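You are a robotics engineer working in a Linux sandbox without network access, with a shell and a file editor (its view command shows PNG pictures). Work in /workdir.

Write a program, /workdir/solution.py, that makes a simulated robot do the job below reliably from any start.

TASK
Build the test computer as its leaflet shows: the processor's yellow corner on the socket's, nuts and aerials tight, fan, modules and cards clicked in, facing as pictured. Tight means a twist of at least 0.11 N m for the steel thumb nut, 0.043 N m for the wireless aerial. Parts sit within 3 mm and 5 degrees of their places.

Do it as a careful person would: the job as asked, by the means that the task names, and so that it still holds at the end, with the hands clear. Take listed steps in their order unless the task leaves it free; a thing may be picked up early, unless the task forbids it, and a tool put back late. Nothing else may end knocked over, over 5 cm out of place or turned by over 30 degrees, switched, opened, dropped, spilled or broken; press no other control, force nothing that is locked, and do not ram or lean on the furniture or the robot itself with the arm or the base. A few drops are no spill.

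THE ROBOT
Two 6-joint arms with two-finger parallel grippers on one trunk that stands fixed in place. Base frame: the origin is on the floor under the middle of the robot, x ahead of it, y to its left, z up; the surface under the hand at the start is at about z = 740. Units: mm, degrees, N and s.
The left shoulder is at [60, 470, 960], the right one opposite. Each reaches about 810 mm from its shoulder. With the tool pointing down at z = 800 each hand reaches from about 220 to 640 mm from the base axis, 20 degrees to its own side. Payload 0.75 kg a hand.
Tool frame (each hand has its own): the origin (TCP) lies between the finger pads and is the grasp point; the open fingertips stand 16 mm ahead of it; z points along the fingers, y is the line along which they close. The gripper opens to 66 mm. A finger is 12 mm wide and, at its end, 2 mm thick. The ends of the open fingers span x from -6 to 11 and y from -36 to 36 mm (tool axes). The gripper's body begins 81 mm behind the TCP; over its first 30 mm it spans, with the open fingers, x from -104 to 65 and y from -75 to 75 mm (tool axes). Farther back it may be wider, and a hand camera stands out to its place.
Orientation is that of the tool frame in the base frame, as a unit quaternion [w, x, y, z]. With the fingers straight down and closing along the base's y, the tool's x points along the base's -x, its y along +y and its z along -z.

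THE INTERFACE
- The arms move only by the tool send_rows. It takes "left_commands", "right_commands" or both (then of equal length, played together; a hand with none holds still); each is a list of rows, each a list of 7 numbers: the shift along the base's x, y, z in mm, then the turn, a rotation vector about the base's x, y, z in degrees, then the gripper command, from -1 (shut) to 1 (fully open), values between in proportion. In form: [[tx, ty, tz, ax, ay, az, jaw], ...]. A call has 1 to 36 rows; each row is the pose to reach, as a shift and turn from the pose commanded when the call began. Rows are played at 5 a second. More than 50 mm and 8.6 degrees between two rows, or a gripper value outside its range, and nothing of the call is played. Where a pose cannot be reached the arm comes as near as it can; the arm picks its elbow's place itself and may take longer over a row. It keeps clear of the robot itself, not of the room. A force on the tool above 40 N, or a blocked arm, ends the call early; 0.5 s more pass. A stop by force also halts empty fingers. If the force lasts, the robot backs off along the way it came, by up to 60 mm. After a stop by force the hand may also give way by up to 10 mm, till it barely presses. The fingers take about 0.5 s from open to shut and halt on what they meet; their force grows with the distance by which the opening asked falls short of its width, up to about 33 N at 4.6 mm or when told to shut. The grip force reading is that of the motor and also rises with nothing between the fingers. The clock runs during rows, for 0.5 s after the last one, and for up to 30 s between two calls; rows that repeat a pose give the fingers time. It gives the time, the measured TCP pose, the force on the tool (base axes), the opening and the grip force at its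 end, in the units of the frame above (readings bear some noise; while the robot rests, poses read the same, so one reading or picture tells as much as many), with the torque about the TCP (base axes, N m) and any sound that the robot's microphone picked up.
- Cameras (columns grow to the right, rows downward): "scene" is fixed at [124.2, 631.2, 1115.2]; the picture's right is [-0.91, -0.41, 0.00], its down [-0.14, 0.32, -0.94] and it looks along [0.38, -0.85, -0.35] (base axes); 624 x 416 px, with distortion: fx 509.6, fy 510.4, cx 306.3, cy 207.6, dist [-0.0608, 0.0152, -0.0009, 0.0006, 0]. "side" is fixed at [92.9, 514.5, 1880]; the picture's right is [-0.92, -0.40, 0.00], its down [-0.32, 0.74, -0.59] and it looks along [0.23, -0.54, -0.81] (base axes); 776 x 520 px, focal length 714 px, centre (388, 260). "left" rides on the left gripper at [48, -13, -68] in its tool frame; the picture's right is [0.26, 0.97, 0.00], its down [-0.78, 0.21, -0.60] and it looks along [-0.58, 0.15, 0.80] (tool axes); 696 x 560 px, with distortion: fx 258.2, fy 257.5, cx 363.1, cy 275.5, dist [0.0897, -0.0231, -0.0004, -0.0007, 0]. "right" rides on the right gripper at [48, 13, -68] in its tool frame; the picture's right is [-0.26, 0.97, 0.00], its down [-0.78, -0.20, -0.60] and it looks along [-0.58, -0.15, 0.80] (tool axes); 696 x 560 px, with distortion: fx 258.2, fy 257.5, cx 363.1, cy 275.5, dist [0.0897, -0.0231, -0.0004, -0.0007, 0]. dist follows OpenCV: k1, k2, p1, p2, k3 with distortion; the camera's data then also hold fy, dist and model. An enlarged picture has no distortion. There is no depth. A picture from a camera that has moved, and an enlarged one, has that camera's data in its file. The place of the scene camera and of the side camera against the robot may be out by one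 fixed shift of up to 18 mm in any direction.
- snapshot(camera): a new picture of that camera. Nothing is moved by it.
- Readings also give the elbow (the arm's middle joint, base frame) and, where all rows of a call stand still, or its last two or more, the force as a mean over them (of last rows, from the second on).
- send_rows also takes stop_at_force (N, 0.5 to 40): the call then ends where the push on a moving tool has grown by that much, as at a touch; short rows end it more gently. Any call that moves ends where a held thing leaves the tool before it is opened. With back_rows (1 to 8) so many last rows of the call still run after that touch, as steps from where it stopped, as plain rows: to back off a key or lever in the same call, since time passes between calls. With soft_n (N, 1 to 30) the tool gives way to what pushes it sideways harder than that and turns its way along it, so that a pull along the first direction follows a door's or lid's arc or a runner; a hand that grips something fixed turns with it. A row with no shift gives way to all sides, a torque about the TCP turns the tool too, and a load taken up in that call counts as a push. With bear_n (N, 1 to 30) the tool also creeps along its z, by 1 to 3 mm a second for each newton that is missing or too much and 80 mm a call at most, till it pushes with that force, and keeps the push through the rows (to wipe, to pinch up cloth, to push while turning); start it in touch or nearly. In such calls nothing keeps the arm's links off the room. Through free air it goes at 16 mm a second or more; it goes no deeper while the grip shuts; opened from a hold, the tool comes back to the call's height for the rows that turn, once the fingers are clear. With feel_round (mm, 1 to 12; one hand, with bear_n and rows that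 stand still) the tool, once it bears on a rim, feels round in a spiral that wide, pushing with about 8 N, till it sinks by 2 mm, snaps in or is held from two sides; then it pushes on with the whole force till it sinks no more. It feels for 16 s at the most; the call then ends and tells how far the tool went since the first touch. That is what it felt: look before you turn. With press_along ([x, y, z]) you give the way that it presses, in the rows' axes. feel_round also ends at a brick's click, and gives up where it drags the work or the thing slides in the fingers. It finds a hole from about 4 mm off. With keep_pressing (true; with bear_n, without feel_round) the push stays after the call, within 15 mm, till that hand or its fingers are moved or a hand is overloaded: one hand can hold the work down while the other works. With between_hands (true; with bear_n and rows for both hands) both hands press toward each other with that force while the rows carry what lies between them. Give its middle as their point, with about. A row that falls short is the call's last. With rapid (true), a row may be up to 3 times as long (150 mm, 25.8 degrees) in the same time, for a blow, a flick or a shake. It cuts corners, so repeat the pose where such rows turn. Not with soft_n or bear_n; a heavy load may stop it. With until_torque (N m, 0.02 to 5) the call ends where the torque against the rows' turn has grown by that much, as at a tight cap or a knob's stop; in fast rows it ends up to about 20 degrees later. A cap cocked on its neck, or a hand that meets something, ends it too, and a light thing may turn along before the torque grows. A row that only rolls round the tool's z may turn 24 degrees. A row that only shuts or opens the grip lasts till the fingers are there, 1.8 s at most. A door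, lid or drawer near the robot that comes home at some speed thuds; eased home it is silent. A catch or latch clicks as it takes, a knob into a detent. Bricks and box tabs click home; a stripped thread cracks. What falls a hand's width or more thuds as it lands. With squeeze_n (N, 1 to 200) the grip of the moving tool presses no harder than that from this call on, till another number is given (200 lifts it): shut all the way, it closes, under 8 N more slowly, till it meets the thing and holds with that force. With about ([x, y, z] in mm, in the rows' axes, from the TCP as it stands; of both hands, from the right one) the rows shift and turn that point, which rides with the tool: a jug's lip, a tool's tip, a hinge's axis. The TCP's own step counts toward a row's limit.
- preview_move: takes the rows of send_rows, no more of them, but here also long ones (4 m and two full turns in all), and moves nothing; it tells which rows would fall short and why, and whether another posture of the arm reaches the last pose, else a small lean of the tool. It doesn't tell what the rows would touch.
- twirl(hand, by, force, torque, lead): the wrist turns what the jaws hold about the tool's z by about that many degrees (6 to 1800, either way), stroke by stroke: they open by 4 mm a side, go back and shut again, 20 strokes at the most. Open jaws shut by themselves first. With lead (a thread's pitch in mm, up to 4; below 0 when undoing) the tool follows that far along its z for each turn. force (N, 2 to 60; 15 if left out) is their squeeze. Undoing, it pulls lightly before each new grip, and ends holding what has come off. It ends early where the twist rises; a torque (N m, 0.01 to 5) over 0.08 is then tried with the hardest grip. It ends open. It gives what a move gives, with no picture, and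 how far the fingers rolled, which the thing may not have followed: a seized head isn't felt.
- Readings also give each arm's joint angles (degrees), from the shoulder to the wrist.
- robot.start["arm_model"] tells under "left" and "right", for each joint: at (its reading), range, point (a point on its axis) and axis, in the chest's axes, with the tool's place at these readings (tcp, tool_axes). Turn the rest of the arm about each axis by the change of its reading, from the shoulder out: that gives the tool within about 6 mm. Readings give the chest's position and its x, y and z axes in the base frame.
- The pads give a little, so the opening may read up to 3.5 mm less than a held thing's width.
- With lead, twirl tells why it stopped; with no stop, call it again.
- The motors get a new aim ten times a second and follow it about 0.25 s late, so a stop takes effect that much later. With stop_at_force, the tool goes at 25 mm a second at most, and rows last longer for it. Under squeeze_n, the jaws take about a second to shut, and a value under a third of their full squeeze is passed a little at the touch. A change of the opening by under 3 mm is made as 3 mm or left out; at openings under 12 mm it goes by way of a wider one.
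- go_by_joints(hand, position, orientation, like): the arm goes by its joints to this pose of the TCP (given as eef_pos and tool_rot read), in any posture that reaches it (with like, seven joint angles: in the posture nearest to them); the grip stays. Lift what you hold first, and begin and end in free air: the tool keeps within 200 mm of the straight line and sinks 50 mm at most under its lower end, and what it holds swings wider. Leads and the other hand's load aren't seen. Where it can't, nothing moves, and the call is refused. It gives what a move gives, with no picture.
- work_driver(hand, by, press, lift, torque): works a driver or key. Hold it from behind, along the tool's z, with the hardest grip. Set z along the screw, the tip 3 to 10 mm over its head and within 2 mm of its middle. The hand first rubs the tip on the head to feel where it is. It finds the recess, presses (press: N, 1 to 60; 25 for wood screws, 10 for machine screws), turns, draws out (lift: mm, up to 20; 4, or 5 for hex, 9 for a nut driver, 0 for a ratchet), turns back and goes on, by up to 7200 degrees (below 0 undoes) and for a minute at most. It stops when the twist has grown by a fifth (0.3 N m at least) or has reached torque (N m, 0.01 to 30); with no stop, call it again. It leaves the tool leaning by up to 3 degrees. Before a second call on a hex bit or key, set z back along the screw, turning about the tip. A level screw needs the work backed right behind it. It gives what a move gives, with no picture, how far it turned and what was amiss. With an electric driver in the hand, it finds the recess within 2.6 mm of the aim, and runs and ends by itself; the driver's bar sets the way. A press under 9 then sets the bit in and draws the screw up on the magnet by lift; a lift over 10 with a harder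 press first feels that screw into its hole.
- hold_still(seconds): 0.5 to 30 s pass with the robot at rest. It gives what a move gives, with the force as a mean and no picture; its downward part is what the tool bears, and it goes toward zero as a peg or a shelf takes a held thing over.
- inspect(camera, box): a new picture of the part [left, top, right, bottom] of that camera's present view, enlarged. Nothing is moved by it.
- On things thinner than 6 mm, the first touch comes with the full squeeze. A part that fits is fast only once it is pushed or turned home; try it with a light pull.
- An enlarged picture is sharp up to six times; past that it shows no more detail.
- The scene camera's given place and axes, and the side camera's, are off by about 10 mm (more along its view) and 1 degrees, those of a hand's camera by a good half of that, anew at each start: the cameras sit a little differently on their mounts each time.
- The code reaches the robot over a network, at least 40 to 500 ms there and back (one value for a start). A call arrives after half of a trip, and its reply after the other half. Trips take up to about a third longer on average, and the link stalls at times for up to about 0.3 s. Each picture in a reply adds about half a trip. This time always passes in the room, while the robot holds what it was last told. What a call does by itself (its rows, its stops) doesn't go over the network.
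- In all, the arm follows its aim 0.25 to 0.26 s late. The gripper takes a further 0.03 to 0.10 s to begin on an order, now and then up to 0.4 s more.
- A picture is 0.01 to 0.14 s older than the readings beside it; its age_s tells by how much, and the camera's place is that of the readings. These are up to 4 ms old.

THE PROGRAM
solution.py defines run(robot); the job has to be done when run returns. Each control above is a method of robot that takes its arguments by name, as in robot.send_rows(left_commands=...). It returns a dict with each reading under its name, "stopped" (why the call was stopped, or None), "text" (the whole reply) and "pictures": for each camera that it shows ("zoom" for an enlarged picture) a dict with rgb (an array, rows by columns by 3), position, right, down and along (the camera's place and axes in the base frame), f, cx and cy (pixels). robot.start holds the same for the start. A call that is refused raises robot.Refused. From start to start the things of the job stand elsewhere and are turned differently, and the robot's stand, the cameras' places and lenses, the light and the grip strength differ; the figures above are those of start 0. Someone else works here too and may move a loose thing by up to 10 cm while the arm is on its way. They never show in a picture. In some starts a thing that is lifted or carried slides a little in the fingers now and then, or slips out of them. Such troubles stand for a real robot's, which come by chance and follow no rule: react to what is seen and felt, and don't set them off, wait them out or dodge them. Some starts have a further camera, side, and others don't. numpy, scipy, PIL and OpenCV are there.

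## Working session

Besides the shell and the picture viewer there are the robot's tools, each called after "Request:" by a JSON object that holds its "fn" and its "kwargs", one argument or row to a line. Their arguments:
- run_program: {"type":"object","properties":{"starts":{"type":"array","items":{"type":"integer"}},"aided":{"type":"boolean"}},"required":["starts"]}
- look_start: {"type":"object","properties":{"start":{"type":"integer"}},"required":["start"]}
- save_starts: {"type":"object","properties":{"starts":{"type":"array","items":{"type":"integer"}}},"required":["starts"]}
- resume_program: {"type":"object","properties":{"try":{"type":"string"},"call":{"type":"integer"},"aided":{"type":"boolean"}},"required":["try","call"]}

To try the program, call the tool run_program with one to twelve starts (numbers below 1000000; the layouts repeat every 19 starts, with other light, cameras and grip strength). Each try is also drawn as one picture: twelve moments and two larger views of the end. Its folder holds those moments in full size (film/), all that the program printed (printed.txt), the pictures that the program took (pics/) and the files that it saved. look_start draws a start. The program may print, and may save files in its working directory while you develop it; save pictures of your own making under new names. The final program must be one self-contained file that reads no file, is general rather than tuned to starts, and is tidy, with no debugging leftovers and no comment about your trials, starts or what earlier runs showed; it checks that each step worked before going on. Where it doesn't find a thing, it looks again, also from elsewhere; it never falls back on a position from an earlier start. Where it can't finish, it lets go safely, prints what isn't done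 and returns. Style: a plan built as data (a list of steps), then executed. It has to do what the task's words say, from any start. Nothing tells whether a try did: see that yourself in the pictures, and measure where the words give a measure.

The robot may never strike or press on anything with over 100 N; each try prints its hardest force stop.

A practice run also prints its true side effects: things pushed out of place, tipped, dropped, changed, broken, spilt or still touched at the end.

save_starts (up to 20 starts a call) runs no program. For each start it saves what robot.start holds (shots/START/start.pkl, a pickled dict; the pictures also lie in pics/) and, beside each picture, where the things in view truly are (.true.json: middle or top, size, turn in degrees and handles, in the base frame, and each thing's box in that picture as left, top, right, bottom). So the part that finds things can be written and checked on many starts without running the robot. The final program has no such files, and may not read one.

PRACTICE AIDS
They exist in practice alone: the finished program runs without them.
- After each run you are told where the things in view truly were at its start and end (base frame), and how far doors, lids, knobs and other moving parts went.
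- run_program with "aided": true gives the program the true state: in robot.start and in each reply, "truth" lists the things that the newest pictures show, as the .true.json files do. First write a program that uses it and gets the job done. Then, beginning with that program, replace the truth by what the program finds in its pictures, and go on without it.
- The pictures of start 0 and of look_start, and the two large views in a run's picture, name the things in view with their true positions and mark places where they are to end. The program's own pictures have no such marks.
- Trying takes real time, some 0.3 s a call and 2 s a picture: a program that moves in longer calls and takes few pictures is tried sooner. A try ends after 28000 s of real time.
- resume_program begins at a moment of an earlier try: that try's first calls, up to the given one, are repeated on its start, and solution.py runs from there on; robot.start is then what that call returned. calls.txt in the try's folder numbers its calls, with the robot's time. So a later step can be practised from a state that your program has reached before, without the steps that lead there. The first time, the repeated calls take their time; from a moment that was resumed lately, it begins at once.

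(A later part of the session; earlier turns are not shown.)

```bash
cd /workdir && cat src/k_cell.py
```

```text
from j_arm import *


# ---------------------------------------------------------------- moving among the things

class Setback(Exception):
    """A step did not go as planned; the message says how."""


class Stopped(Setback):
    """The robot has ended a move early."""


class NoWay(Setback):
    """An arm cannot get to a pose through free air."""


class NoRoom(Setback):
    """No hand can get at a part."""


class Thing:
    """Something on the table, with its pose where that is known."""

    def __init__(self, name, shape, frame=None, kind=None, veil=0.0, fitted=False):
        self.name, self.shape, self.frame, self.kind, self.veil = name, shape, frame, kind, veil
        self.holder, self.fitted = None, fitted     # a thing that is fitted moves with the mainboard
        self.turned = 0.0                           # how far it has been turned down its thread

    @property
    def middle(self):
        return carry(self.frame, self.shape.middle)


def ball_gap(balls, others):
    """The least distance from each set of balls to some other balls."""
    flat = balls.reshape(-1, 4)
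    gaps = [(cdist(flat[first:first + 8000, :3], others[:, :3]) - others[:, 3]).min(1) for first in range(0, len(flat), 8000)]
    return (np.concatenate(gaps).reshape(balls.shape[:-1]) - balls[..., 3]).min(-1)


class Cell:
    """The robot and what it knows of the table."""

    def __init__(self, robot):
        self.robot = robot
        self.arms = [Arm(side, robot.start) for side in ("left", "right")]
        self.things, self.grips, self.heard, self.slides = [], {}, "", 0
        self.random, self.setbacks = np.random.default_rng(0), 0
        for arm in self.arms:
            self.anchor(arm)

    def other(self, arm):
        return self.arms[1 - self.arms.index(arm)]

    def whims(self, count):
        """Random worths that grow with a step's setbacks, so that a choice that has failed is not made again and again."""
        return self.setbacks * self.random.random(count)

    def call(self, control, **arguments):
        try:
            reply = getattr(self.robot, control)(**arguments)
        except self.robot.Refused as refusal:
            raise Setback(f"the robot has refused: {refusal}") from refusal
        for arm in self.arms:
            arm.note(reply)
            if arm.held and arm.held.holder is arm:
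                arm.held.frame = arm.tool @ arm.in_hand
        self.heard += reply["text"]
        return reply

    def anchor(self, arm):
        """Commands the pose that holds an arm where it stands, as all later rows count from the commanded pose."""
        arm.start_afresh()
        x, y, z, w = Rotation.from_matrix(arm.command[:3, :3]).as_quat()
        with contextlib.suppress(Setback):
            self.call("go_by_joints", hand=arm.side, position=arm.command[:3, 3].tolist(), orientation=[w, x, y, z],
                      like=np.insert(arm.read, 2, 0).tolist())

    def room(self, balls, skip=()):
        """How far each ball is from the table and from the things that lie on it, up to 30 mm."""
        flat = balls.reshape(-1, 4)
        room = np.minimum(flat[:, 2] - flat[:, 3], 30)
        for thing in self.things:
            if thing.frame is None or thing in skip or any(arm.held is thing for arm in self.arms):
                continue
            shape = thing.shape
            top = carry(thing.frame, shape.corners)[:, 2].max()
            near = np.nonzero(flat[:, 2] - flat[:, 3] - top < room)[0]
            local = carry(inverse(thing.frame), flat[near, :3])
            close = norm(local - np.clip(local, shape.low, shape.high), axis=1) - flat[near, 3] < room[near]
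            near = near[close]
            room[near] = np.minimum(room[near], depth_in(shape.solids, local[close]) - flat[near, 3])
        return room.reshape(balls.shape[:-1])

    def load_balls(self, arm, gap=None):
        """Balls that fill a gripper and what it holds, in its tool frame."""
        balls = hand_balls(arm.sign, arm.gap if gap is None else gap)
        return np.vstack([balls, carry_balls(arm.in_hand, arm.held.shape.balls)]) if arm.held else balls

    def arm_balls(self, arm, with_load=True):
        balls = self.load_balls(arm) if with_load else hand_balls(arm.sign, arm.gap)
        return np.vstack([carry_balls(arm.tool, balls), arm.link_balls(arm.read)])

    def send(self, arm, reads, gaps=None, loads=None, relax=False, **options):
        """Plays joint readings to be reached, one a row, with the jaws' openings and the joint torques to push with.

        With relax, the command ends in the middle of the joints' friction, where they do not creep.
        """
        poses = []
        for index, read in enumerate(reads):
            arm.lean = np.clip(arm.lean + (read - arm.aim) / 0.08, -1, 1)
            arm.trim = arm.trim * np.exp(-np.abs(read - arm.aim).max() / 25)
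            arm.aim = read
            aim = read + arm.lag(read, arm.lean) + arm.trim + (0 if loads is None else loads[index] / STIFFNESS)
            poses.append(chain(arm.sign, aim)[0])
        if relax:
            arm.lean = arm.lean * 0.0
            poses.append(chain(arm.sign, arm.aim + arm.lag(arm.aim, arm.lean) + arm.trim)[0])
        gaps = [arm.jaw] * len(poses) if gaps is None else gaps
        rows, last = [], arm.command
        for frame, gap in zip(poses, gaps):
            distance, angle = apart(last, frame)
            rows += [(step, gap) for step in between(last, frame, int(max(distance / 48, angle / 8.3)) + 1)]
            last = frame
        while rows:
            count = next((index for index, (frame, _) in enumerate(rows[:36]) if apart(arm.command, frame)[1] > 160), 36)
            batch, rows = rows[:count], rows[count:]
            commands = [[*offset(arm.command, frame), float(np.clip(gap / 33 - 1, -1, 1))] for frame, gap in batch]
            reply = self.call("send_rows", **{arm.side + "_commands": commands}, **options)
            arm.command, arm.jaw = batch[-1]
            if reply["stopped"] or "out of reach" in reply["text"]:
                self.anchor(arm)
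                raise Stopped(f"the {arm.side} arm was {reply['stopped'] or 'kept from its aim'}")
        return reply

    def line(self, arm, frame, pace=12, **options):
        """Moves the tool straight to a pose, by so many millimetres a row."""
        start = arm.tool_at(arm.aim)
        distance, angle = apart(start, frame)
        reads = [arm.read_for(step) for step in between(start, frame, int(max(distance, 4 * angle) / pace) + 1)]
        if not np.isfinite(reads).all():
            raise Setback(f"the {arm.side} arm does not reach")
        return self.send(arm, reads + reads[-1:] * 2, **options)

    def trim(self, arm, share=0.6):
        """Corrects the commands to come by a share of how far the tool now is from its aim."""
        change = share * arm.correction(offset(arm.tool, arm.tool_at(arm.aim)))
        arm.lean = np.where(np.abs(change) > 0.15, np.sign(change), arm.lean)
        arm.trim = np.clip(arm.trim + change, -1.5, 1.5)

    def close_in(self, arm, frame, direction, stops=(9, 4), relax=False):
        """Comes to a pose along a direction, stopping short of it to make up for the arm's sag and friction."""
        direction = np.asarray(direction)
        if (frame[:3, 3] - arm.tool[:3, 3]) @ direction < stops[0] + 3:
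            self.line(arm, shifted(frame, -(stops[0] + 6) * direction), 7)
        for short in stops:
            self.line(arm, shifted(frame, -short * direction), 7)
            self.trim(arm)
        return self.line(arm, frame, 5, relax=relax)

    def land(self, arm, frame, direction, stops, points, tolerance, relax=True):
        """Closes in on a pose till some points of the tool miss their places by little, sideways and along the way.

        Gives whether they came near; if not, something is in the way.
        """
        blocked = 0
        for attempt in range(5):
            self.close_in(arm, frame, direction, stops if attempt == 0 else stops[-2:], relax)
            miss = carry(arm.tool, points) - carry(frame, points)
            along = miss @ direction
            miss = np.array([norm(miss - np.outer(along, direction), axis=1).max(), abs(along.mean())])
            blocked += miss.max() > 3
            if (miss < np.multiply(tolerance, 1 + 0.25 * attempt)).all() or blocked > 1:
                break
        return miss.max() < 3

    def leeway(self, arm, start, end, meeting):
        """How much room, up to 16 mm, a way leaves that is straight in the joints; less will do near its ends."""
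        count = int(np.abs((end - start) * [1, 1, 0.8, 0.4, 0.4, 0.3]).max() / 1.5) + 2
        reads = np.linspace(start, end, count)
        base, bend = arm.base, arm.bend((start + end) / 2)
        balls = carry_balls(np.array([base @ chain(arm.sign, read + bend)[0] for read in reads]), self.load_balls(arm))
        gone, left = (norm(balls[..., :3] - balls[index, :, :3], axis=-1) for index in (0, -1))
        room = self.room(balls)
        leeway = room[room < np.minimum(room[0] + 0.25 * gone, np.maximum(room[-1], 0) + 0.25 * left) - 1.5].min(initial=16)
        others = self.arm_balls(self.other(arm))
        others = others[others[:, 3] > 4]
        links = ball_gap(np.array([arm.link_balls(read) for read in reads[::3]]), others)
        if leeway < 4 or links.min() < min(12, links[0] - 3):
            return 0
        large = balls[0, :, 3] > 4
        room = ball_gap(balls[:, large, None], others)
        near_end = np.maximum(room[-1], 3) + 0.3 * left[:, large] if meeting else np.inf
        return leeway * (room > np.minimum(np.minimum(room[0] + 0.3 * gone[:, large], near_end) - 1.5, 24)).all()

    def raised(self, arm, read, height):
        """The posture that lifts the tool by a height, drawn toward the shoulder as far as its reach needs."""
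        tool = arm.tool_at(read)
        inward = unit((arm.shoulder - tool[:3, 3]) * [1, 1, 0])
        for draw in (0, 20, 50, 100):
            frame = shifted(tool, draw * inward + [0, 0, height])
            if arm.margin(frame) > -4:
                return arm.read_for(frame)
        return read - np.array([0, 0.12, 0, 0, 0, 0]) * height

    def route(self, arm, goal, meeting=False):
        """Postures by which an arm gets to a posture without touching anything, and the room that they leave; or None."""
        if not np.isfinite(goal).all():
            return None
        known, heights = {}, sorted(itertools.product((0, 40, 90, 160), repeat=2), key=sum)

        def leeway(start, end):
            key = start.tobytes() + end.tobytes()
            if key not in known:
                known[key] = self.leeway(arm, start, end, meeting and end is goal)
            return known[key]
        ups, downs = ({height: [self.raised(arm, read, height)] * (height > 0) for height in (0, 40, 90, 160)}
                      for read in (arm.aim, goal))
        hubs = [[], [self.raised(arm, (arm.aim + goal) / 2, 200)]] + [[arm.rest]] * (not arm.held)
        for need, hub, (up, down) in itertools.product((16, 8, 4), hubs, heights):
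            way = [arm.aim, *ups[up], *hub, *downs[down], goal]
            if all(leeway(start, end) >= need for start, end in zip(way, way[1:])):
                return way, [leeway(start, end) for start, end in zip(way, way[1:])]
        return None

    def go(self, arm, goal):
        """Takes an arm to a posture through free air, moving the other arm aside if need be."""
        other = self.other(arm)
        way = self.route(arm, goal, other.held is not None)
        if way is None and not other.held:
            self.make_way(arm)
            way = self.route(arm, goal)
        if way is None and self.edge_away(arm):
            way = self.route(arm, goal, other.held is not None)
        self.follow(arm, way)

    def edge_away(self, arm):
        """Takes a hemmed-in hand a little way off, upward if it holds something; gives whether it has moved."""
        tool, others = arm.tool_at(arm.aim), self.arm_balls(self.other(arm))
        ways = np.vstack([unit(grid(*[(-1, 0, 1)] * 3)), -tool[:3, 2]])
        paths = np.array([[shifted(tool, length * way) for length in (0, 4, 8, 14, 22, 30, 40)] for way in ways])
        balls = carry_balls(paths, self.load_balls(arm))
        room = np.minimum(self.room(balls).min(-1), ball_gap(balls, others))
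        if arm.held:
            goal = self.raised(arm, arm.aim, 40) if room[0, 0] < 2 else None
        else:
            good = (arm.margin(paths).min(1) > min(arm.margin(tool), 0) - 1) & (room.min(1) > room[0, 0] - 1.5)
            gain = np.where(good, (room - room[0, 0]).sum(1), 0)
            goal = arm.read_for(paths[gain.argmax(), -1]) if gain.max() > 10 else None
        if goal is not None:
            self.send(arm, list(np.linspace(arm.aim, goal, 9)[1:]), relax=True)
        return goal is not None

    def follow(self, arm, way):
        """Goes along a route, the slower the less room it leaves."""
        if way is None:
            raise NoWay(f"no free way for the {arm.side} arm")
        (postures, leeways), reads, arm.local = way, [], np.eye(4)
        for start, end, leeway in zip(postures, postures[1:], leeways):
            sweep = np.abs((end - start) * [10, 10, 8, 5, 5, 4.5]).max()
            count = int(sweep / (leeway * (1.6 if arm.held else 2.25))) + 2
            share = np.arange(1, count + 1) / count
            reads += list(start + np.outer(share - 0.09 * np.sin(2 * np.pi * share), end - start))
        self.send(arm, reads + reads[-1:] * 2, relax=True)
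        if np.abs(arm.read - arm.aim).max() > 1.2:
            miss = apart(arm.tool, arm.tool_at(arm.aim))[0]
            self.anchor(arm)
            if miss > 25:
                raise Stopped(f"the {arm.side} arm has not got to its aim")
            self.send(arm, reads[-1:] * 3, relax=True)

    def make_way(self, arm):
        """Sends the other arm to its rest, if it holds nothing and can get there."""
        other = self.other(arm)
        if not other.held and np.abs(other.read - other.rest).max() > 5:
            way = self.route(other, other.rest) or (self.edge_away(other) and self.route(other, other.rest))
            if way:
                self.follow(other, way)

    def travel(self, arm, frame):
        self.go(arm, arm.read_for(frame))

    def press(self, arm, frames, point, forces):
        """Goes through some poses while it pushes down, at a point of the world, with a force for each."""
        reads = [arm.read_for(frame) for frame in frames]
        if not np.isfinite(reads).all():
            raise Setback(f"the {arm.side} arm does not reach")
        _, points, axes = chain(arm.sign, reads[-1])
        load = torques(points, axes, carry(inverse(arm.base), point), -arm.base[2, :3])
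        return self.send(arm, reads, loads=np.outer(np.broadcast_to(forces, len(reads)), load))

    def feel_in(self, arm, force):
        """Lets the robot feel for the hole under a held part and push it in with a force; takes the push off again."""
        self.call("send_rows", **{arm.side + "_commands": [[0.0] * 6 + [-1.0]] * 2}, bear_n=force, feel_round=3,
                  press_along=(-arm.base[2, :3]).tolist())
        self.anchor(arm)
        self.anchor(self.other(arm))

    def jaws(self, arm, gap, **options):
        """Opens or shuts a gripper where it stands."""
        commands = [[0.0] * 6 + [float(np.clip(gap / 33 - 1, -1, 1))]] * 2
        arm.jaw = gap
        reply = self.call("send_rows", **{arm.side + "_commands": commands}, **options)
        if reply["stopped"]:
            self.anchor(arm)
        return reply

    # ------------------------------------------------------------ looking

    def view_of(self, arm, picture, points=None):
        """A hand camera's picture, placed in the world; the other arm is masked out where it is ahead of some points."""
        camera = pose(picture["position"], square(np.stack([picture[axis] for axis in ("right", "down", "along")], 1)))
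        read = unchain(arm.sign, camera @ inverse(arm.mount))
        view = View(picture, arm.tool_at(read) @ arm.eye)
        view.arm, view.read, view.picture, view.mat = arm, read, picture, arm.mat
        mask_fingers(view, arm.tool_at(read), arm.gap)
        other, depth = self.other(arm), np.inf if points is None else norm(points - view.camera[:3, 3], axis=1).max()
        balls = np.vstack([carry_balls(other.tool, BODY_BALLS), other.link_balls(other.read)])
        for *middle, radius in carry_balls(inverse(view.camera), balls):
            if middle[2] > 0.5 * norm(middle) and norm(middle) - radius < depth:
                cv2.circle(view.free, view.pixels(np.array(middle)).astype(int).tolist(),
                           int(view.focal[0] * radius / middle[2]), 0, -1)
        mask_fingers(view, other.tool, other.gap, 1.5, depth)
        return view

    def look(self, arm, points=None, doubt=(1.5, 0.25)):
        """Takes a picture, and an enlarged one of some points; where the mainboard shows, it tells the arm's errors."""
        arm.local = np.eye(4)
        view = self.view_of(arm, self.robot.snapshot(camera=arm.side)["pictures"][arm.side], points)
        view.close = None if points is None else self.zoom(view, points)
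        target = SPECKS.mean(0) if points is None else points.mean(0)
        views, least = [view] + [view.close] * bool(view.close), 7 if doubt[0] < 2 else 14
        apparent, count, information = board_by_specks(views, *doubt, int(20 + 60 * doubt[1]))
        specks = SPECKS[view.shows(view.project(SPECKS))]
        if count < 12 and points is not None and (norm(specks - target, axis=1) < 150).sum() > 15:
            views += filter(None, [self.zoom(view, specks[np.argsort(norm(specks - target, axis=1))[:40]])])
            apparent, count, information = board_by_specks(views, *doubt, 40)
        if count < least and specks_in_sight(view.camera) > 40:
            (apparent, count, information), least = board_by_specks(views, doubt[0] + 6, doubt[1] + 0.7, 80), 13
        view.doubt = 0.7
        if count >= least:
            there = about(-target)[:3]
            view.doubt = min(np.sqrt(0.01 + np.trace(there @ np.linalg.solve(information, there.T)) / 3), 0.7)
            view.camera, change = inverse(apparent) @ view.camera, self.follow_board(apparent)
            if count >= 14:
                arm.learn(view.read, change @ apparent, information)
            arm.local = view.camera @ inverse(arm.tool_at(view.read) @ arm.eye)
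        if view.close:
            view.close.camera, view.close.doubt = view.camera, view.doubt
        return view

    def looks(self, arms, points):
        """Pictures of some points by some hands, taken anew if they show that the mainboard has slid."""
        slides = self.slides
        views = [self.look(arm, points) for arm in arms if arm]
        return views if slides == self.slides else [self.look(arm, points) for arm in arms if arm]

    def follow_board(self, apparent):
        """Where the mainboard has slid, moves the world's frame with it; gives that change of frame."""
        slide = offset(np.eye(4), apparent) * [1, 1, 0, 0, 0, 1]
        if norm(slide * [1, 1, 0, 0, 0, 2]) < 2 or not any(thing.fitted for thing in self.things):
            return np.eye(4)
        change, self.slides = inverse(nudged(np.eye(4), slide)), self.slides + 1
        for thing in self.things:
            if thing.frame is not None and not thing.fitted:
                thing.frame = change @ thing.frame
        for arm in self.arms:
            arm.rebase(change)
        return change

    def zoom(self, view, points, margin=8):
        """An enlarged picture of some points of a view that was just taken; None where that would show no more."""
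        pixels = view.project(points)
        low, high = np.maximum(pixels.min(0) - margin, 0), np.minimum(pixels.max(0) + margin, view.size - 1)
        share = max(((high - low) / view.size).max(), 1 / 6)
        if (high <= low).any() or share > 0.6:
            return None
        half = share * (view.size - 1) / 2
        middle = np.clip((low + high) / 2, half, view.size - 1 - half)
        corners = np.r_[middle - half, middle + half].round().astype(int).tolist()
        picture = self.robot.inspect(camera=view.arm.side, box=corners)["pictures"]["zoom"]
        scale = 0.5 if share < 0.3 else 0.75
        return self.view_of(view.arm, dict(
            picture, rgb=cv2.resize(picture["rgb"], None, fx=scale, fy=scale, interpolation=cv2.INTER_AREA),
            f=picture["f"] * scale, fy=picture.get("fy", picture["f"]) * scale,
            cx=(picture["cx"] + 0.5) * scale - 0.5, cy=(picture["cy"] + 0.5) * scale - 0.5), points)
```

```bash
cd /workdir && cat src/l_survey.py src/m_grips.py src/n_scene.py
```

```text
from k_cell import *


# ---------------------------------------------------------------- the first look round

SPOTS = [(150, 40), (130, 210), (130, 370), (0, 300), (-130, 370), (-130, 220), (-160, 50)]
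UNSEEN = Thing("unseen things", Shape([box(0, 0, 600, 1000, 0, 115)], spacing=100), np.eye(4), veil=1)


def leaflet_shape():
    """The room behind the tray in which the leaflet leans."""
    return Shape([box(290 + 0.35 * low, 0, 240 - 0.7 * low, 480, low, low + 27) for low in range(0, 270, 27)], spacing=60)


def viewpoints(cell, arm, target, distance, steepness=(0, 15, 30, 45), rolls=(-60, -30, 0, 30, 60), room=15):
    """Tool poses, within reach and clear of everything, from which a point shows ahead of the fingers."""
    directions = [rz(heading) @ ry(-tilt) @ [0, 0, -1.0] for tilt in steepness
                  for heading in (range(0, 360, 30) if tilt else [0])]
    ahead = pose(-(arm.eye[:3, 3] + distance * unit([-0.12, 0, 1])))
    frames = np.array([pose(target, facing(direction, roll + 30 * arm.sign)) @ ahead
                       for direction in directions for roll in rolls])
    frames = frames[arm.margin(frames) > 2]
    if len(frames):
        frames = frames[cell.room(carry_balls(frames, cell.load_balls(arm))).min(1) > room]
    return frames


def effort(arm, frames):
    """About how far an arm has to go to each pose."""
    return norm((arm.true_joints(frames) - arm.read) * [10, 10, 8, 4, 4, 3], axis=-1)


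def find_mainboard(cell, arm):
    """Finds the mainboard for one arm, and its camera's place on the gripper."""
    pictures = [cell.robot.start["pictures"][arm.side]]
    for x, y, height in ((330, 110, 270), (390, 40, 300), (300, 220, 330), (420, 160, 330), (270, 30, 260)):
        on_table = arm.base @ pose((x, -y * arm.sign, TABLE + height), facing(rz(25 * arm.sign) @ ry(-28) @ [0, 0, -1], 0))
        if arm.margin(on_table) < 0:
            continue
        cell.travel(arm, on_table)
        pictures.append(cell.robot.snapshot(camera=arm.side)["pictures"][arm.side])
        arm.eye, support = eye_in_tool(pictures[-3:], arm.mount, arm.gap)
        view = cell.view_of(arm, pictures[-1])
        patch_found = green_patch(view, PCB)
        if support < 0.4 or patch_found is None:
            continue
        middle, angle = patch_found
        for quarter in (0, 90, -90, 180):
            board = pose((*middle, 0), rz(angle + quarter)) @ pose((0, -15, 0))
            guess = cell.view_of(arm, pictures[-1])
            guess.camera = inverse(board) @ view.camera
            found = board_by_specks([guess], 30, 3, 250)
            if found[1] >= 14:
                arm.rough_base = inverse(board) @ arm.rough_base
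                arm.learn(guess.read, found[0], found[2])
                return
    raise Setback(f"the {arm.side} hand does not see the mainboard")


def calibrate(cell, arm):
    """Looks at the mainboard from several sides, to learn the arm's errors."""
    views, seen = [], [arm.read]
    for index, (x, y) in enumerate(((-40, 40), (30, 0), (-40, -30), (0, 70), (-50, 10), (20, 50), (-20, -20)) * 2):
        if len(arm.sightings) >= 7:
            break
        frames = viewpoints(cell, arm, (x, 15 - y * arm.sign, PCB), (230, 270)[index % 2], (0, 20, 38), room=25)
        if not len(frames):
            continue
        novelty = cdist(arm.true_joints(frames) * [3, 2, 1.5, 1, 1, 0.7], np.array(seen) * [3, 2, 1.5, 1, 1, 0.7]).min(1)
        cell.travel(arm, frames[np.argmax(np.minimum(novelty, 45 + 12 * len(seen)) - 0.05 * effort(arm, frames))])
        seen.append(arm.read)
        views.append(cell.look(arm, doubt=(14, 2) if len(arm.sightings) < 3 else (5, 0.7)))
    if len(arm.sightings) < 4:
        raise Setback(f"the {arm.side} hand sees too little of the mainboard")
    arm.eye = refine_eye([view.picture for view in views], arm.eye, arm.gap)
    return views


def refine_eye(pictures, eye, gap):
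    frame, _ = fit(Fingers(gap), np.eye(4), [View(picture, eye) for picture in pictures], (0.3, 0.15),
                      (np.eye(4), trust(2, 0.5)))
    return inverse(frame) @ eye


def survey(cell, arm, spots):
    """Pictures of some spots of the table."""
    views = []
    for x, y in spots:
        for distance in (290, 340, 400):
            frames = viewpoints(cell, arm, (x, y, MAT), distance, (0, 12, 24, 36), room=25)
            if len(frames):
                cell.travel(arm, frames[np.argmin(effort(arm, frames) + 900 * frames[:, 2, 2])])
                views.append(cell.look(arm))
                break
    return views


def look_round(cell):
    """Finds the mainboard with both hands and takes pictures of all the table around it."""
    for arm in cell.arms:
        cell.go(arm, arm.rest)
        arm.rough_base, arm.errors, arm.sightings = pose((0, 0, -TABLE)), np.zeros(21), []
    cell.things, views = [], []
    for arm in cell.arms:
        find_mainboard(cell, arm)
        other = cell.other(arm)
        if not other.sightings:
            other.rough_base = arm.base
        cell.things = [UNSEEN, Thing("leaflet", leaflet_shape(), np.eye(4)), Thing("deck", DECK, arm.base)]
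        views += calibrate(cell, arm)
        views += survey(cell, arm, [(x, -y * arm.sign) for x, y in SPOTS])
        cell.go(arm, arm.rest)
    for view in views:
        view.arm.local = np.eye(4)
        if view.doubt > 0.3:
            view.camera = view.arm.tool_at(view.read) @ view.arm.eye
    for arm in cell.arms:
        arm.mat = mat_colour([view for view in views if view.arm is arm])
    for view in views:
        view.mat = view.arm.mat
    return views
from l_survey import *


# ---------------------------------------------------------------- ways to hold the parts

PAD = np.array([(x, 0, z) for z in (15.7, 14, 11, 7, 3) for x in (-1, 2, 5, 8)], float)
PAD_WEIGHTS = np.repeat([3, 3, 2, 1, 1], 4) / 40


def needed_room(balls):
    """How far each ball of a hand has to stay from things, in its tool frame."""
    return 0.3 + 0.04 * (TIP - balls[:, 2])


class Grips:
    """The ways to hold a kind of part: the tool's pose in the part's frame, the width, and how poor each grip is.

    Daring grips come in finer steps, may be shallower, and make do with so much less room and reach.
    """

    def __init__(self, kind, pinches, alike, weight, centre, daring=0):
        self.kind, self.weight, self.centre, self.daring = kind, weight, np.array(centre, float), daring
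        self.alike = np.array([pose(rotation=rz(angle)) for angle in range(0, 360, alike)])
        rows = [row for pinch in pinches for row in self._pinches(*pinch)]
        self.frames, self.widths, self.flaws, self.pushes = (np.array(column) for column in zip(*rows))

    def _pinches(self, solid, axis, spots, depths, flaw, pushes):
        """Grips across an axis of a solid, the fingertips so deep past each spot; pushes: how far off its middle."""
        shape, middle, half = self.kind.shape, solid[:3], solid[3:6]
        closing, width = np.eye(3)[axis], 2 * half[axis]
        face = np.where(closing, 99, half if not solid[6] else [3.6, 3.6, half[2]])
        balls = hand_balls(0, width + 6)
        balls, tips = balls[balls[:, 2] < -12], grid((-1.4, 8.4), (-width / 2 - 1, width / 2 + 1), (TIP,))
        depths, angles = ((*depths, min(depths) - 2), range(0, 360, 4)) if self.daring else (depths, range(0, 360, 10))
        for spot, depth, angle, side in itertools.product(spots, depths, angles, (-1, 1)):
            along = turn(angle * closing) @ np.roll(closing, 1)
            axes = np.stack([np.cross(side * closing, along), side * closing, along], 1)
            frame = pose(np.insert(spot, axis, middle[axis]), axes) @ pose((-3.5, 0, depth - TIP))
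            pad = carry(frame, PAD)
            cover = PAD_WEIGHTS * (np.abs(pad - middle) < face + 0.3).all(1)
            if cover.sum() < (0.3 if min(face) > 3.2 else 0.15):
                continue
            touch = cover @ pad / cover.sum()
            if (depth_in(shape.solids, carry(frame, balls[:, :3])) < balls[:, 3] + 1).any():
                continue
            if depth_in(shape.solids, carry(frame, tips)).min() < 0.4:
                continue
            lever = norm(np.cross(touch - self.centre, closing))
            shown = norm(np.cross(shape.corners - shape.middle, axes @ unit([-3, 0, 5])), axis=1).max() / shape.radius
            yield (frame, width, flaw + 3 * (1 - cover.sum()) ** 2 + 0.06 * self.weight * lever + 10 * max(0.45 - shown, 0),
                   abs(touch[0]) <= pushes and along[2] < 0.2)

    def only(self, some):
        fewer = copy.copy(self)
        fewer.frames, fewer.widths, fewer.flaws, fewer.pushes = (
            column[some] for column in (self.frames, self.widths, self.flaws, self.pushes))
        return fewer

    def with_taken(self, frame, width):
        """These grips and, last, one that is already taken and cannot be chosen anew."""
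        more = self.only(np.r_[:len(self.frames), np.argmin(norm((self.frames - frame)[:, :3] * [30, 30, 30, 1], axis=(1, 2)))])
        more.frames[-1], more.widths[-1], more.flaws[-1] = frame, width, np.inf
        return more

    def shun(self, frame):
        """Makes the grips that are like one that has failed cost more."""
        unlike = norm((self.alike[:, None] @ self.frames - frame)[..., :3, :] * [15, 15, 15, 1], axis=(2, 3)).min(0)
        self.flaws = self.flaws + 4 * np.exp(-(unlike / 9) ** 2)

    def taken(self, some):
        return np.broadcast_to(np.isinf(self.flaws), some.shape)[some]


def card_pinches(kind, alike, weight, places, *others):
    body, top = kind.shape.solids[0], kind.shape.high[2]
    faces = (body, 1, grid(places, (top - 10, top - 20)), (6,), 0, max(0.3 * body[3], 10))
    return [faces, *others], alike, weight, body[:3]


def body_of(kind):
    return kind.shape.solids[0]


# For each kind: where it can be pinched, the turn after which it is alike, its weight, and the middle of that.
PINCHES = {
    PROCESSOR: ([(body_of(PROCESSOR), axis, [(0, 4)], (-2.5, -1.6, -0.7, 0.2, 1.1), 0, 99) for axis in (0, 1)],
                360, 0.2, (0, 0, 3)),
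    SINK: ([(body_of(SINK), 1, grid((-12, 0, 12), (9, 15)), (5,), 0, 99),
            (body_of(SINK), 0, grid((-12, 0, 12), (15,)), (5,), 1, 99)], 180, 2.5, (0, 0, 9)),
    NUT: ([(body_of(NUT), 1, grid((0,), (10, 14, 18)), (3, 6), 0, 99),
           (box(0, 0, 11, 11, 0, 23.7)[0], 2, [(0, 0)], (3,), 2, 99)], 15, 0.3, (0, 0, 13)),
    FAN: ([(body_of(FAN), 1, grid((-12, 0, 12), (8,)), (3, 5.5), 0, 99)], 90, 0.4, (0, 0, 7)),
    AERIAL: ([(body_of(AERIAL), 1, grid((0,), (50, 70, 90)), (7,), 0.5, 99),
              (box(0, 0, 14, 14, 0, 34)[0] + np.eye(7)[6], 1, grid((0,), (14, 26)), (7,), 0, 99)], 15, 0.2, (0, 0, 45)),
    MEMORY: card_pinches(MEMORY, 180, 0.3, (-56, -38, -18, 0, 18, 38, 56),
                         (box(0, 0, 126, 5, 0, 36)[0], 2, grid((-45, -22, 0, 22, 45), (0,)), (2.5,), 2, -1)),
    YELLOW: card_pinches(YELLOW, 180, 0.3, (-16, 0, 16),
                         (body_of(YELLOW), 0, grid((0,), (16, 24, 32)), (2, 5), 0.5, -1),
                         (box(0, 0, 49, 14, 0, 40)[0], 2, [(0, 0)], (4.5,), 3, -1)),
    ORANGE: card_pinches(ORANGE, 180, 0.2, (-5, 0, 5),
                         (body_of(ORANGE), 0, grid((0,), (20, 29, 38)), (1.5, 3.5), 0.5, -1),
                         (box(0, 0, 22, 9, 0, 46)[0], 2, [(0, 0)], (3,), 3, -1)),
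    GRAPHICS: card_pinches(GRAPHICS, 360, 1.5, (-60, -40, -20, 0, 20, 40, 60),
                           (body_of(GRAPHICS), 2, grid((-64, -52, 52, 64), (0,)), (4, 7), 1, -1)),
    SOUND: card_pinches(SOUND, 360, 0.3, (-24, -10, 0, 10, 24),
                        (box(0, 0, 70, 9, 6, 50)[0], 2, grid((-24, 24), (0,)), (3,), 1, -1))}


def all_grips():
    return {kind: Grips(kind, *pinches) for kind, pinches in PINCHES.items()}


def reach_costs(arm, place, grips, rise):
    """Tool poses for all grips on a part at a place, and how awkward each is for an arm, whatever is in the way.

    The arm also has to reach each pose raised by rise.
    """
    tools = place @ grips.alike[:, None] @ grips.frames
    costs = np.full(tools.shape[:2], np.inf)
    some = tools[..., 2, 2] < 0.1
    margin = np.minimum(arm.margin(tools[some]), arm.margin(pose((0, 0, rise)) @ tools[some])) + 1.2 * grips.taken(some)
    costs[some] = np.where(margin > 1.5 - grips.daring, 3 * np.exp(-np.abs(margin) / 5) + 2.5 * (1 + tools[some][:, 2, 2]), np.inf)
    return costs, tools


def hold_costs(cell, arm, part, place, grips, rise=20):
    """For each grip, how awkward it is for an arm on a part at a place, with the best tool pose and opening for it."""
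    reach, tools = reach_costs(arm, place, grips, rise)
    costs, gaps = np.full(reach.shape, np.inf), np.zeros(reach.shape)
    hopeful = np.isfinite(reach)
    hopeful[hopeful] = cell.room(carry_balls(tools[hopeful], np.vstack([BODY_BALLS, BODY_BALLS - [0, 0, 20, 0]])), [part]).min(1) > 0
    for spare, price in ((20, 0), (11, 0.7), (6, 2)):
        for width in np.unique(grips.widths):
            some = hopeful & (grips.widths == width) & (costs > price + 1)
            if not some.any():
                continue
            gap = min(width + spare, OPEN)
            balls = np.vstack([hand_balls(arm.sign, gap), hand_balls(arm.sign, width)[:2 * len(FINGER_BALLS)]])
            slack = (cell.room(carry_balls(tools[some], balls), [part]) - needed_room(balls)).min(1) + grips.taken(some)
            cost = np.where(slack > -2.5 - grips.daring, price + 3 * np.exp(-slack / 2) + 12 * (slack < 0), np.inf)
            gaps[some] = np.where(cost < costs[some], gap, gaps[some])
            costs[some] = np.minimum(costs[some], cost)
    costs += reach
    best = costs.argmin(0), np.arange(len(grips.frames))
    return costs[best], tools[best], gaps[best]
from m_grips import *


# ---------------------------------------------------------------- keeping track of the parts

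SURE = 0.3
LEAFLET = Shape([box(0, 0, 1, 420, 0, 297)], spacing=10)

# By what share colours count on the floor, on the mainboard, on its bare green, and on what stands on that.
VEILS = [(FLOOR, 0.6), (MAINBOARD, 0.4)] + [(Shape([(solid, None)], spacing=8), 0.2 if index else 0.75)
                                            for index, solid in enumerate(MAINBOARD.solids[1:])]


def find_leaflet(views):
    """The leaflet and the room behind it; all the room in which it may lean, if it does not show."""
    lean = pose((-96.4, 0, 5.2), ry(30))
    outline = carry(pose((290, 10, 0)) @ lean, LEAFLET.edges[:, 0])
    views = sorted(views, key=lambda view: -view.shows(view.project(outline)).sum())[:6]
    frames = np.array([pose((x, y, 0), rz(yaw)) @ lean
                       for x, y, yaw in grid(range(235, 350, 5), range(-50, 80, 6), np.arange(-15, 16, 1.5))])
    scores = Search(views, [], []).edge_score(LEAFLET, frames, views, 60)
    frame, support = max((fit(LEAFLET, frame, views, (4, 2.5, 1.5), (frame, trust((10, 10, 1), (0.5, 0.5, 3))))
                          for frame in frames[np.argsort(-scores)[:4]]), key=lambda found: found[1])
    if support < 0.45:
        return Thing("leaflet", leaflet_shape(), np.eye(4), veil=0.6)
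    return Thing("leaflet", Shape([box(47, 0, 100, 426, -10, 300)], spacing=30), frame, veil=0.4)


def search_in(cell, views, without=(), *stretch):
    """A search in some views, in which all things but some are known."""
    known = [thing for thing in cell.things if thing.frame is not None and thing not in (UNSEEN, *without)]
    veiled = [(shape, np.eye(4), share) for shape, share in VEILS]
    veiled += [(thing.shape, thing.frame, thing.veil) for thing in known if thing.veil < 1]
    return Search(views, [(thing.shape, thing.frame) for thing in known], veiled, *stretch)


def take_stock(cell):
    """Looks round and finds all the parts."""
    try:
        views = look_round(cell)
    except Setback:
        views = look_round(cell)
    cell.things = [Thing("mainboard", MAINBOARD, np.eye(4), veil=1, fitted=True),
                   Thing("tray", TRAY, np.eye(4), veil=1),
                   Thing("deck", DECK, cell.arms[0].base, veil=1), find_leaflet(views)]
    search, doubtful = search_in(cell, views), []
    for kind in KINDS:
        sureness, frame = search.find(kind)
        cell.things.append(Thing(kind.name, kind.shape, frame, kind))
        if frame is not None:
            search.take(kind.shape, frame)
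        if sureness < SURE:
            doubtful.append(cell.things[-1])
    for part in doubtful:
        with watchful(cell), contextlib.suppress(Setback):
            locate(cell, part)


@contextlib.contextmanager
def watchful(cell):
    """Keeps the hands above anything that may lie on the table unseen."""
    cell.things.append(UNSEEN)
    try:
        yield
    finally:
        cell.things.remove(UNSEEN)


def visible_share(cell, arm, eyes, points, part):
    """For each eye, the share of some points that neither the things nor the other arm hide."""
    rays = unit(eyes[:, None] - points)
    steps = np.r_[6:40:6, 45:130:14, 150:260:25][:, None]
    probes = np.insert(points[:, None] + steps * rays[:, :, None], 3, 0, axis=-1)
    free = cell.room(probes, [part, UNSEEN]).min(-1) > 0
    return (free & (ball_gap(probes, cell.arm_balls(cell.other(arm), False)) > 1)).mean(1)


def vantage(cell, arms, part, points, eyes=(), steep=0.0):
    """Takes a hand to where its camera sees some points of a part well, and from another side than some eyes do."""
    target, options = points.mean(0), []
    for arm in arms:
        frames = np.concatenate([viewpoints(cell, arm, target, distance, (0, 18, 35, 50), room=14).reshape(-1, 4, 4)
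                                 for distance in (190, 240, 300, 370)])
        if len(frames):
            frames = frames[ball_gap(carry_balls(frames, coarse_hand(OPEN)), cell.arm_balls(cell.other(arm))) > 25]
        if not len(frames):
            continue
        cameras = (frames @ arm.eye)[:, :3, 3]
        sides = unit(cameras - target)
        novelty = np.minimum(cdist(sides, unit(np.array(eyes) - target)).min(1), 1) if len(eyes) else 0
        worth = novelty + steep * sides[:, 2] - 0.003 * norm(cameras - target, axis=1) - 0.0003 * effort(arm, frames)
        worth += 0.1 * cell.whims(len(frames)) - 0.5 * np.exp(-arm.margin(frames) / 6)
        if part.holder:
            worth += np.minimum(specks_in_sight(frames @ arm.eye), 50) / 60
        some = np.argsort(-worth)[:260]
        worth = worth[some] + 2.5 * visible_share(cell, arm, cameras[some], points, part)
        options += [(worth[index], arm, frames[some[index]]) for index in np.argsort(-worth)[:24:4]]
    for _, arm, frame in sorted(options, key=lambda option: -option[0]):
        way = cell.route(arm, arm.read_for(frame))
        if way is not None:
            cell.follow(arm, way)
            return arm
    return None


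def examine(cell, part, arms):
    """Looks at a lying part from several sides, and fits it there or nearby; gives how sure that is."""
    views, sureness = [], 0
    for count in range(1, 5):
        points = carry(part.frame, part.shape.points[pick_some(8, len(part.shape.points))])
        eyes = [view.camera[:3, 3] for view in views]
        arm = (vantage(cell, arms[:1], part, points, eyes, 0.2 if views else 2)
               or vantage(cell, arms[1:], part, points, eyes, 0.2 if views else 2))
        if arm is None:
            break
        views.append(cell.look(arm, part.middle + 1.25 * (carry(part.frame, part.shape.corners) - part.middle)))
        if count >= (3 if part.kind is NUT else 2):
            search = search_in(cell, views, [part], part.middle[:2] - 130, part.middle[:2] + 130)
            sureness, frame = search.find(part.kind, [part.frame])
            moved = frame is not None and norm(carry(frame, part.shape.middle) - part.middle) > 0.5 * part.shape.radius
            if sureness > 0.6 * SURE:
                part.frame = frame
            if moved or sureness > SURE or sureness < 0.6 * SURE:
                return 0.99 * SURE * (sureness > 0.6 * SURE) if moved else sureness
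    return sureness


def seek(cell, part):
    """Looks over the whole table for a part whose place is not known."""
    part.frame, views = None, []
    with watchful(cell):
        for arm in cell.arms:
            cell.make_way(arm)
            views += survey(cell, arm, [(x, -y * arm.sign) for x, y in SPOTS + [(0, 70)]])
    part.frame = search_in(cell, views).find(part.kind)[1]


def locate(cell, part):
    """Makes sure where a lying part is."""
    for attempt in range(5):
        if part.frame is None:
            seek(cell, part)
        if part.frame is not None:
            sureness = examine(cell, part, sorted(cell.arms, key=lambda arm: norm(arm.shoulder - part.middle)))
            if sureness > SURE * (1 - 0.1 * attempt):
                return
            if sureness < 0.6 * SURE:
                part.frame = None
    raise Setback(f"the {part.name} is not to be found")
```

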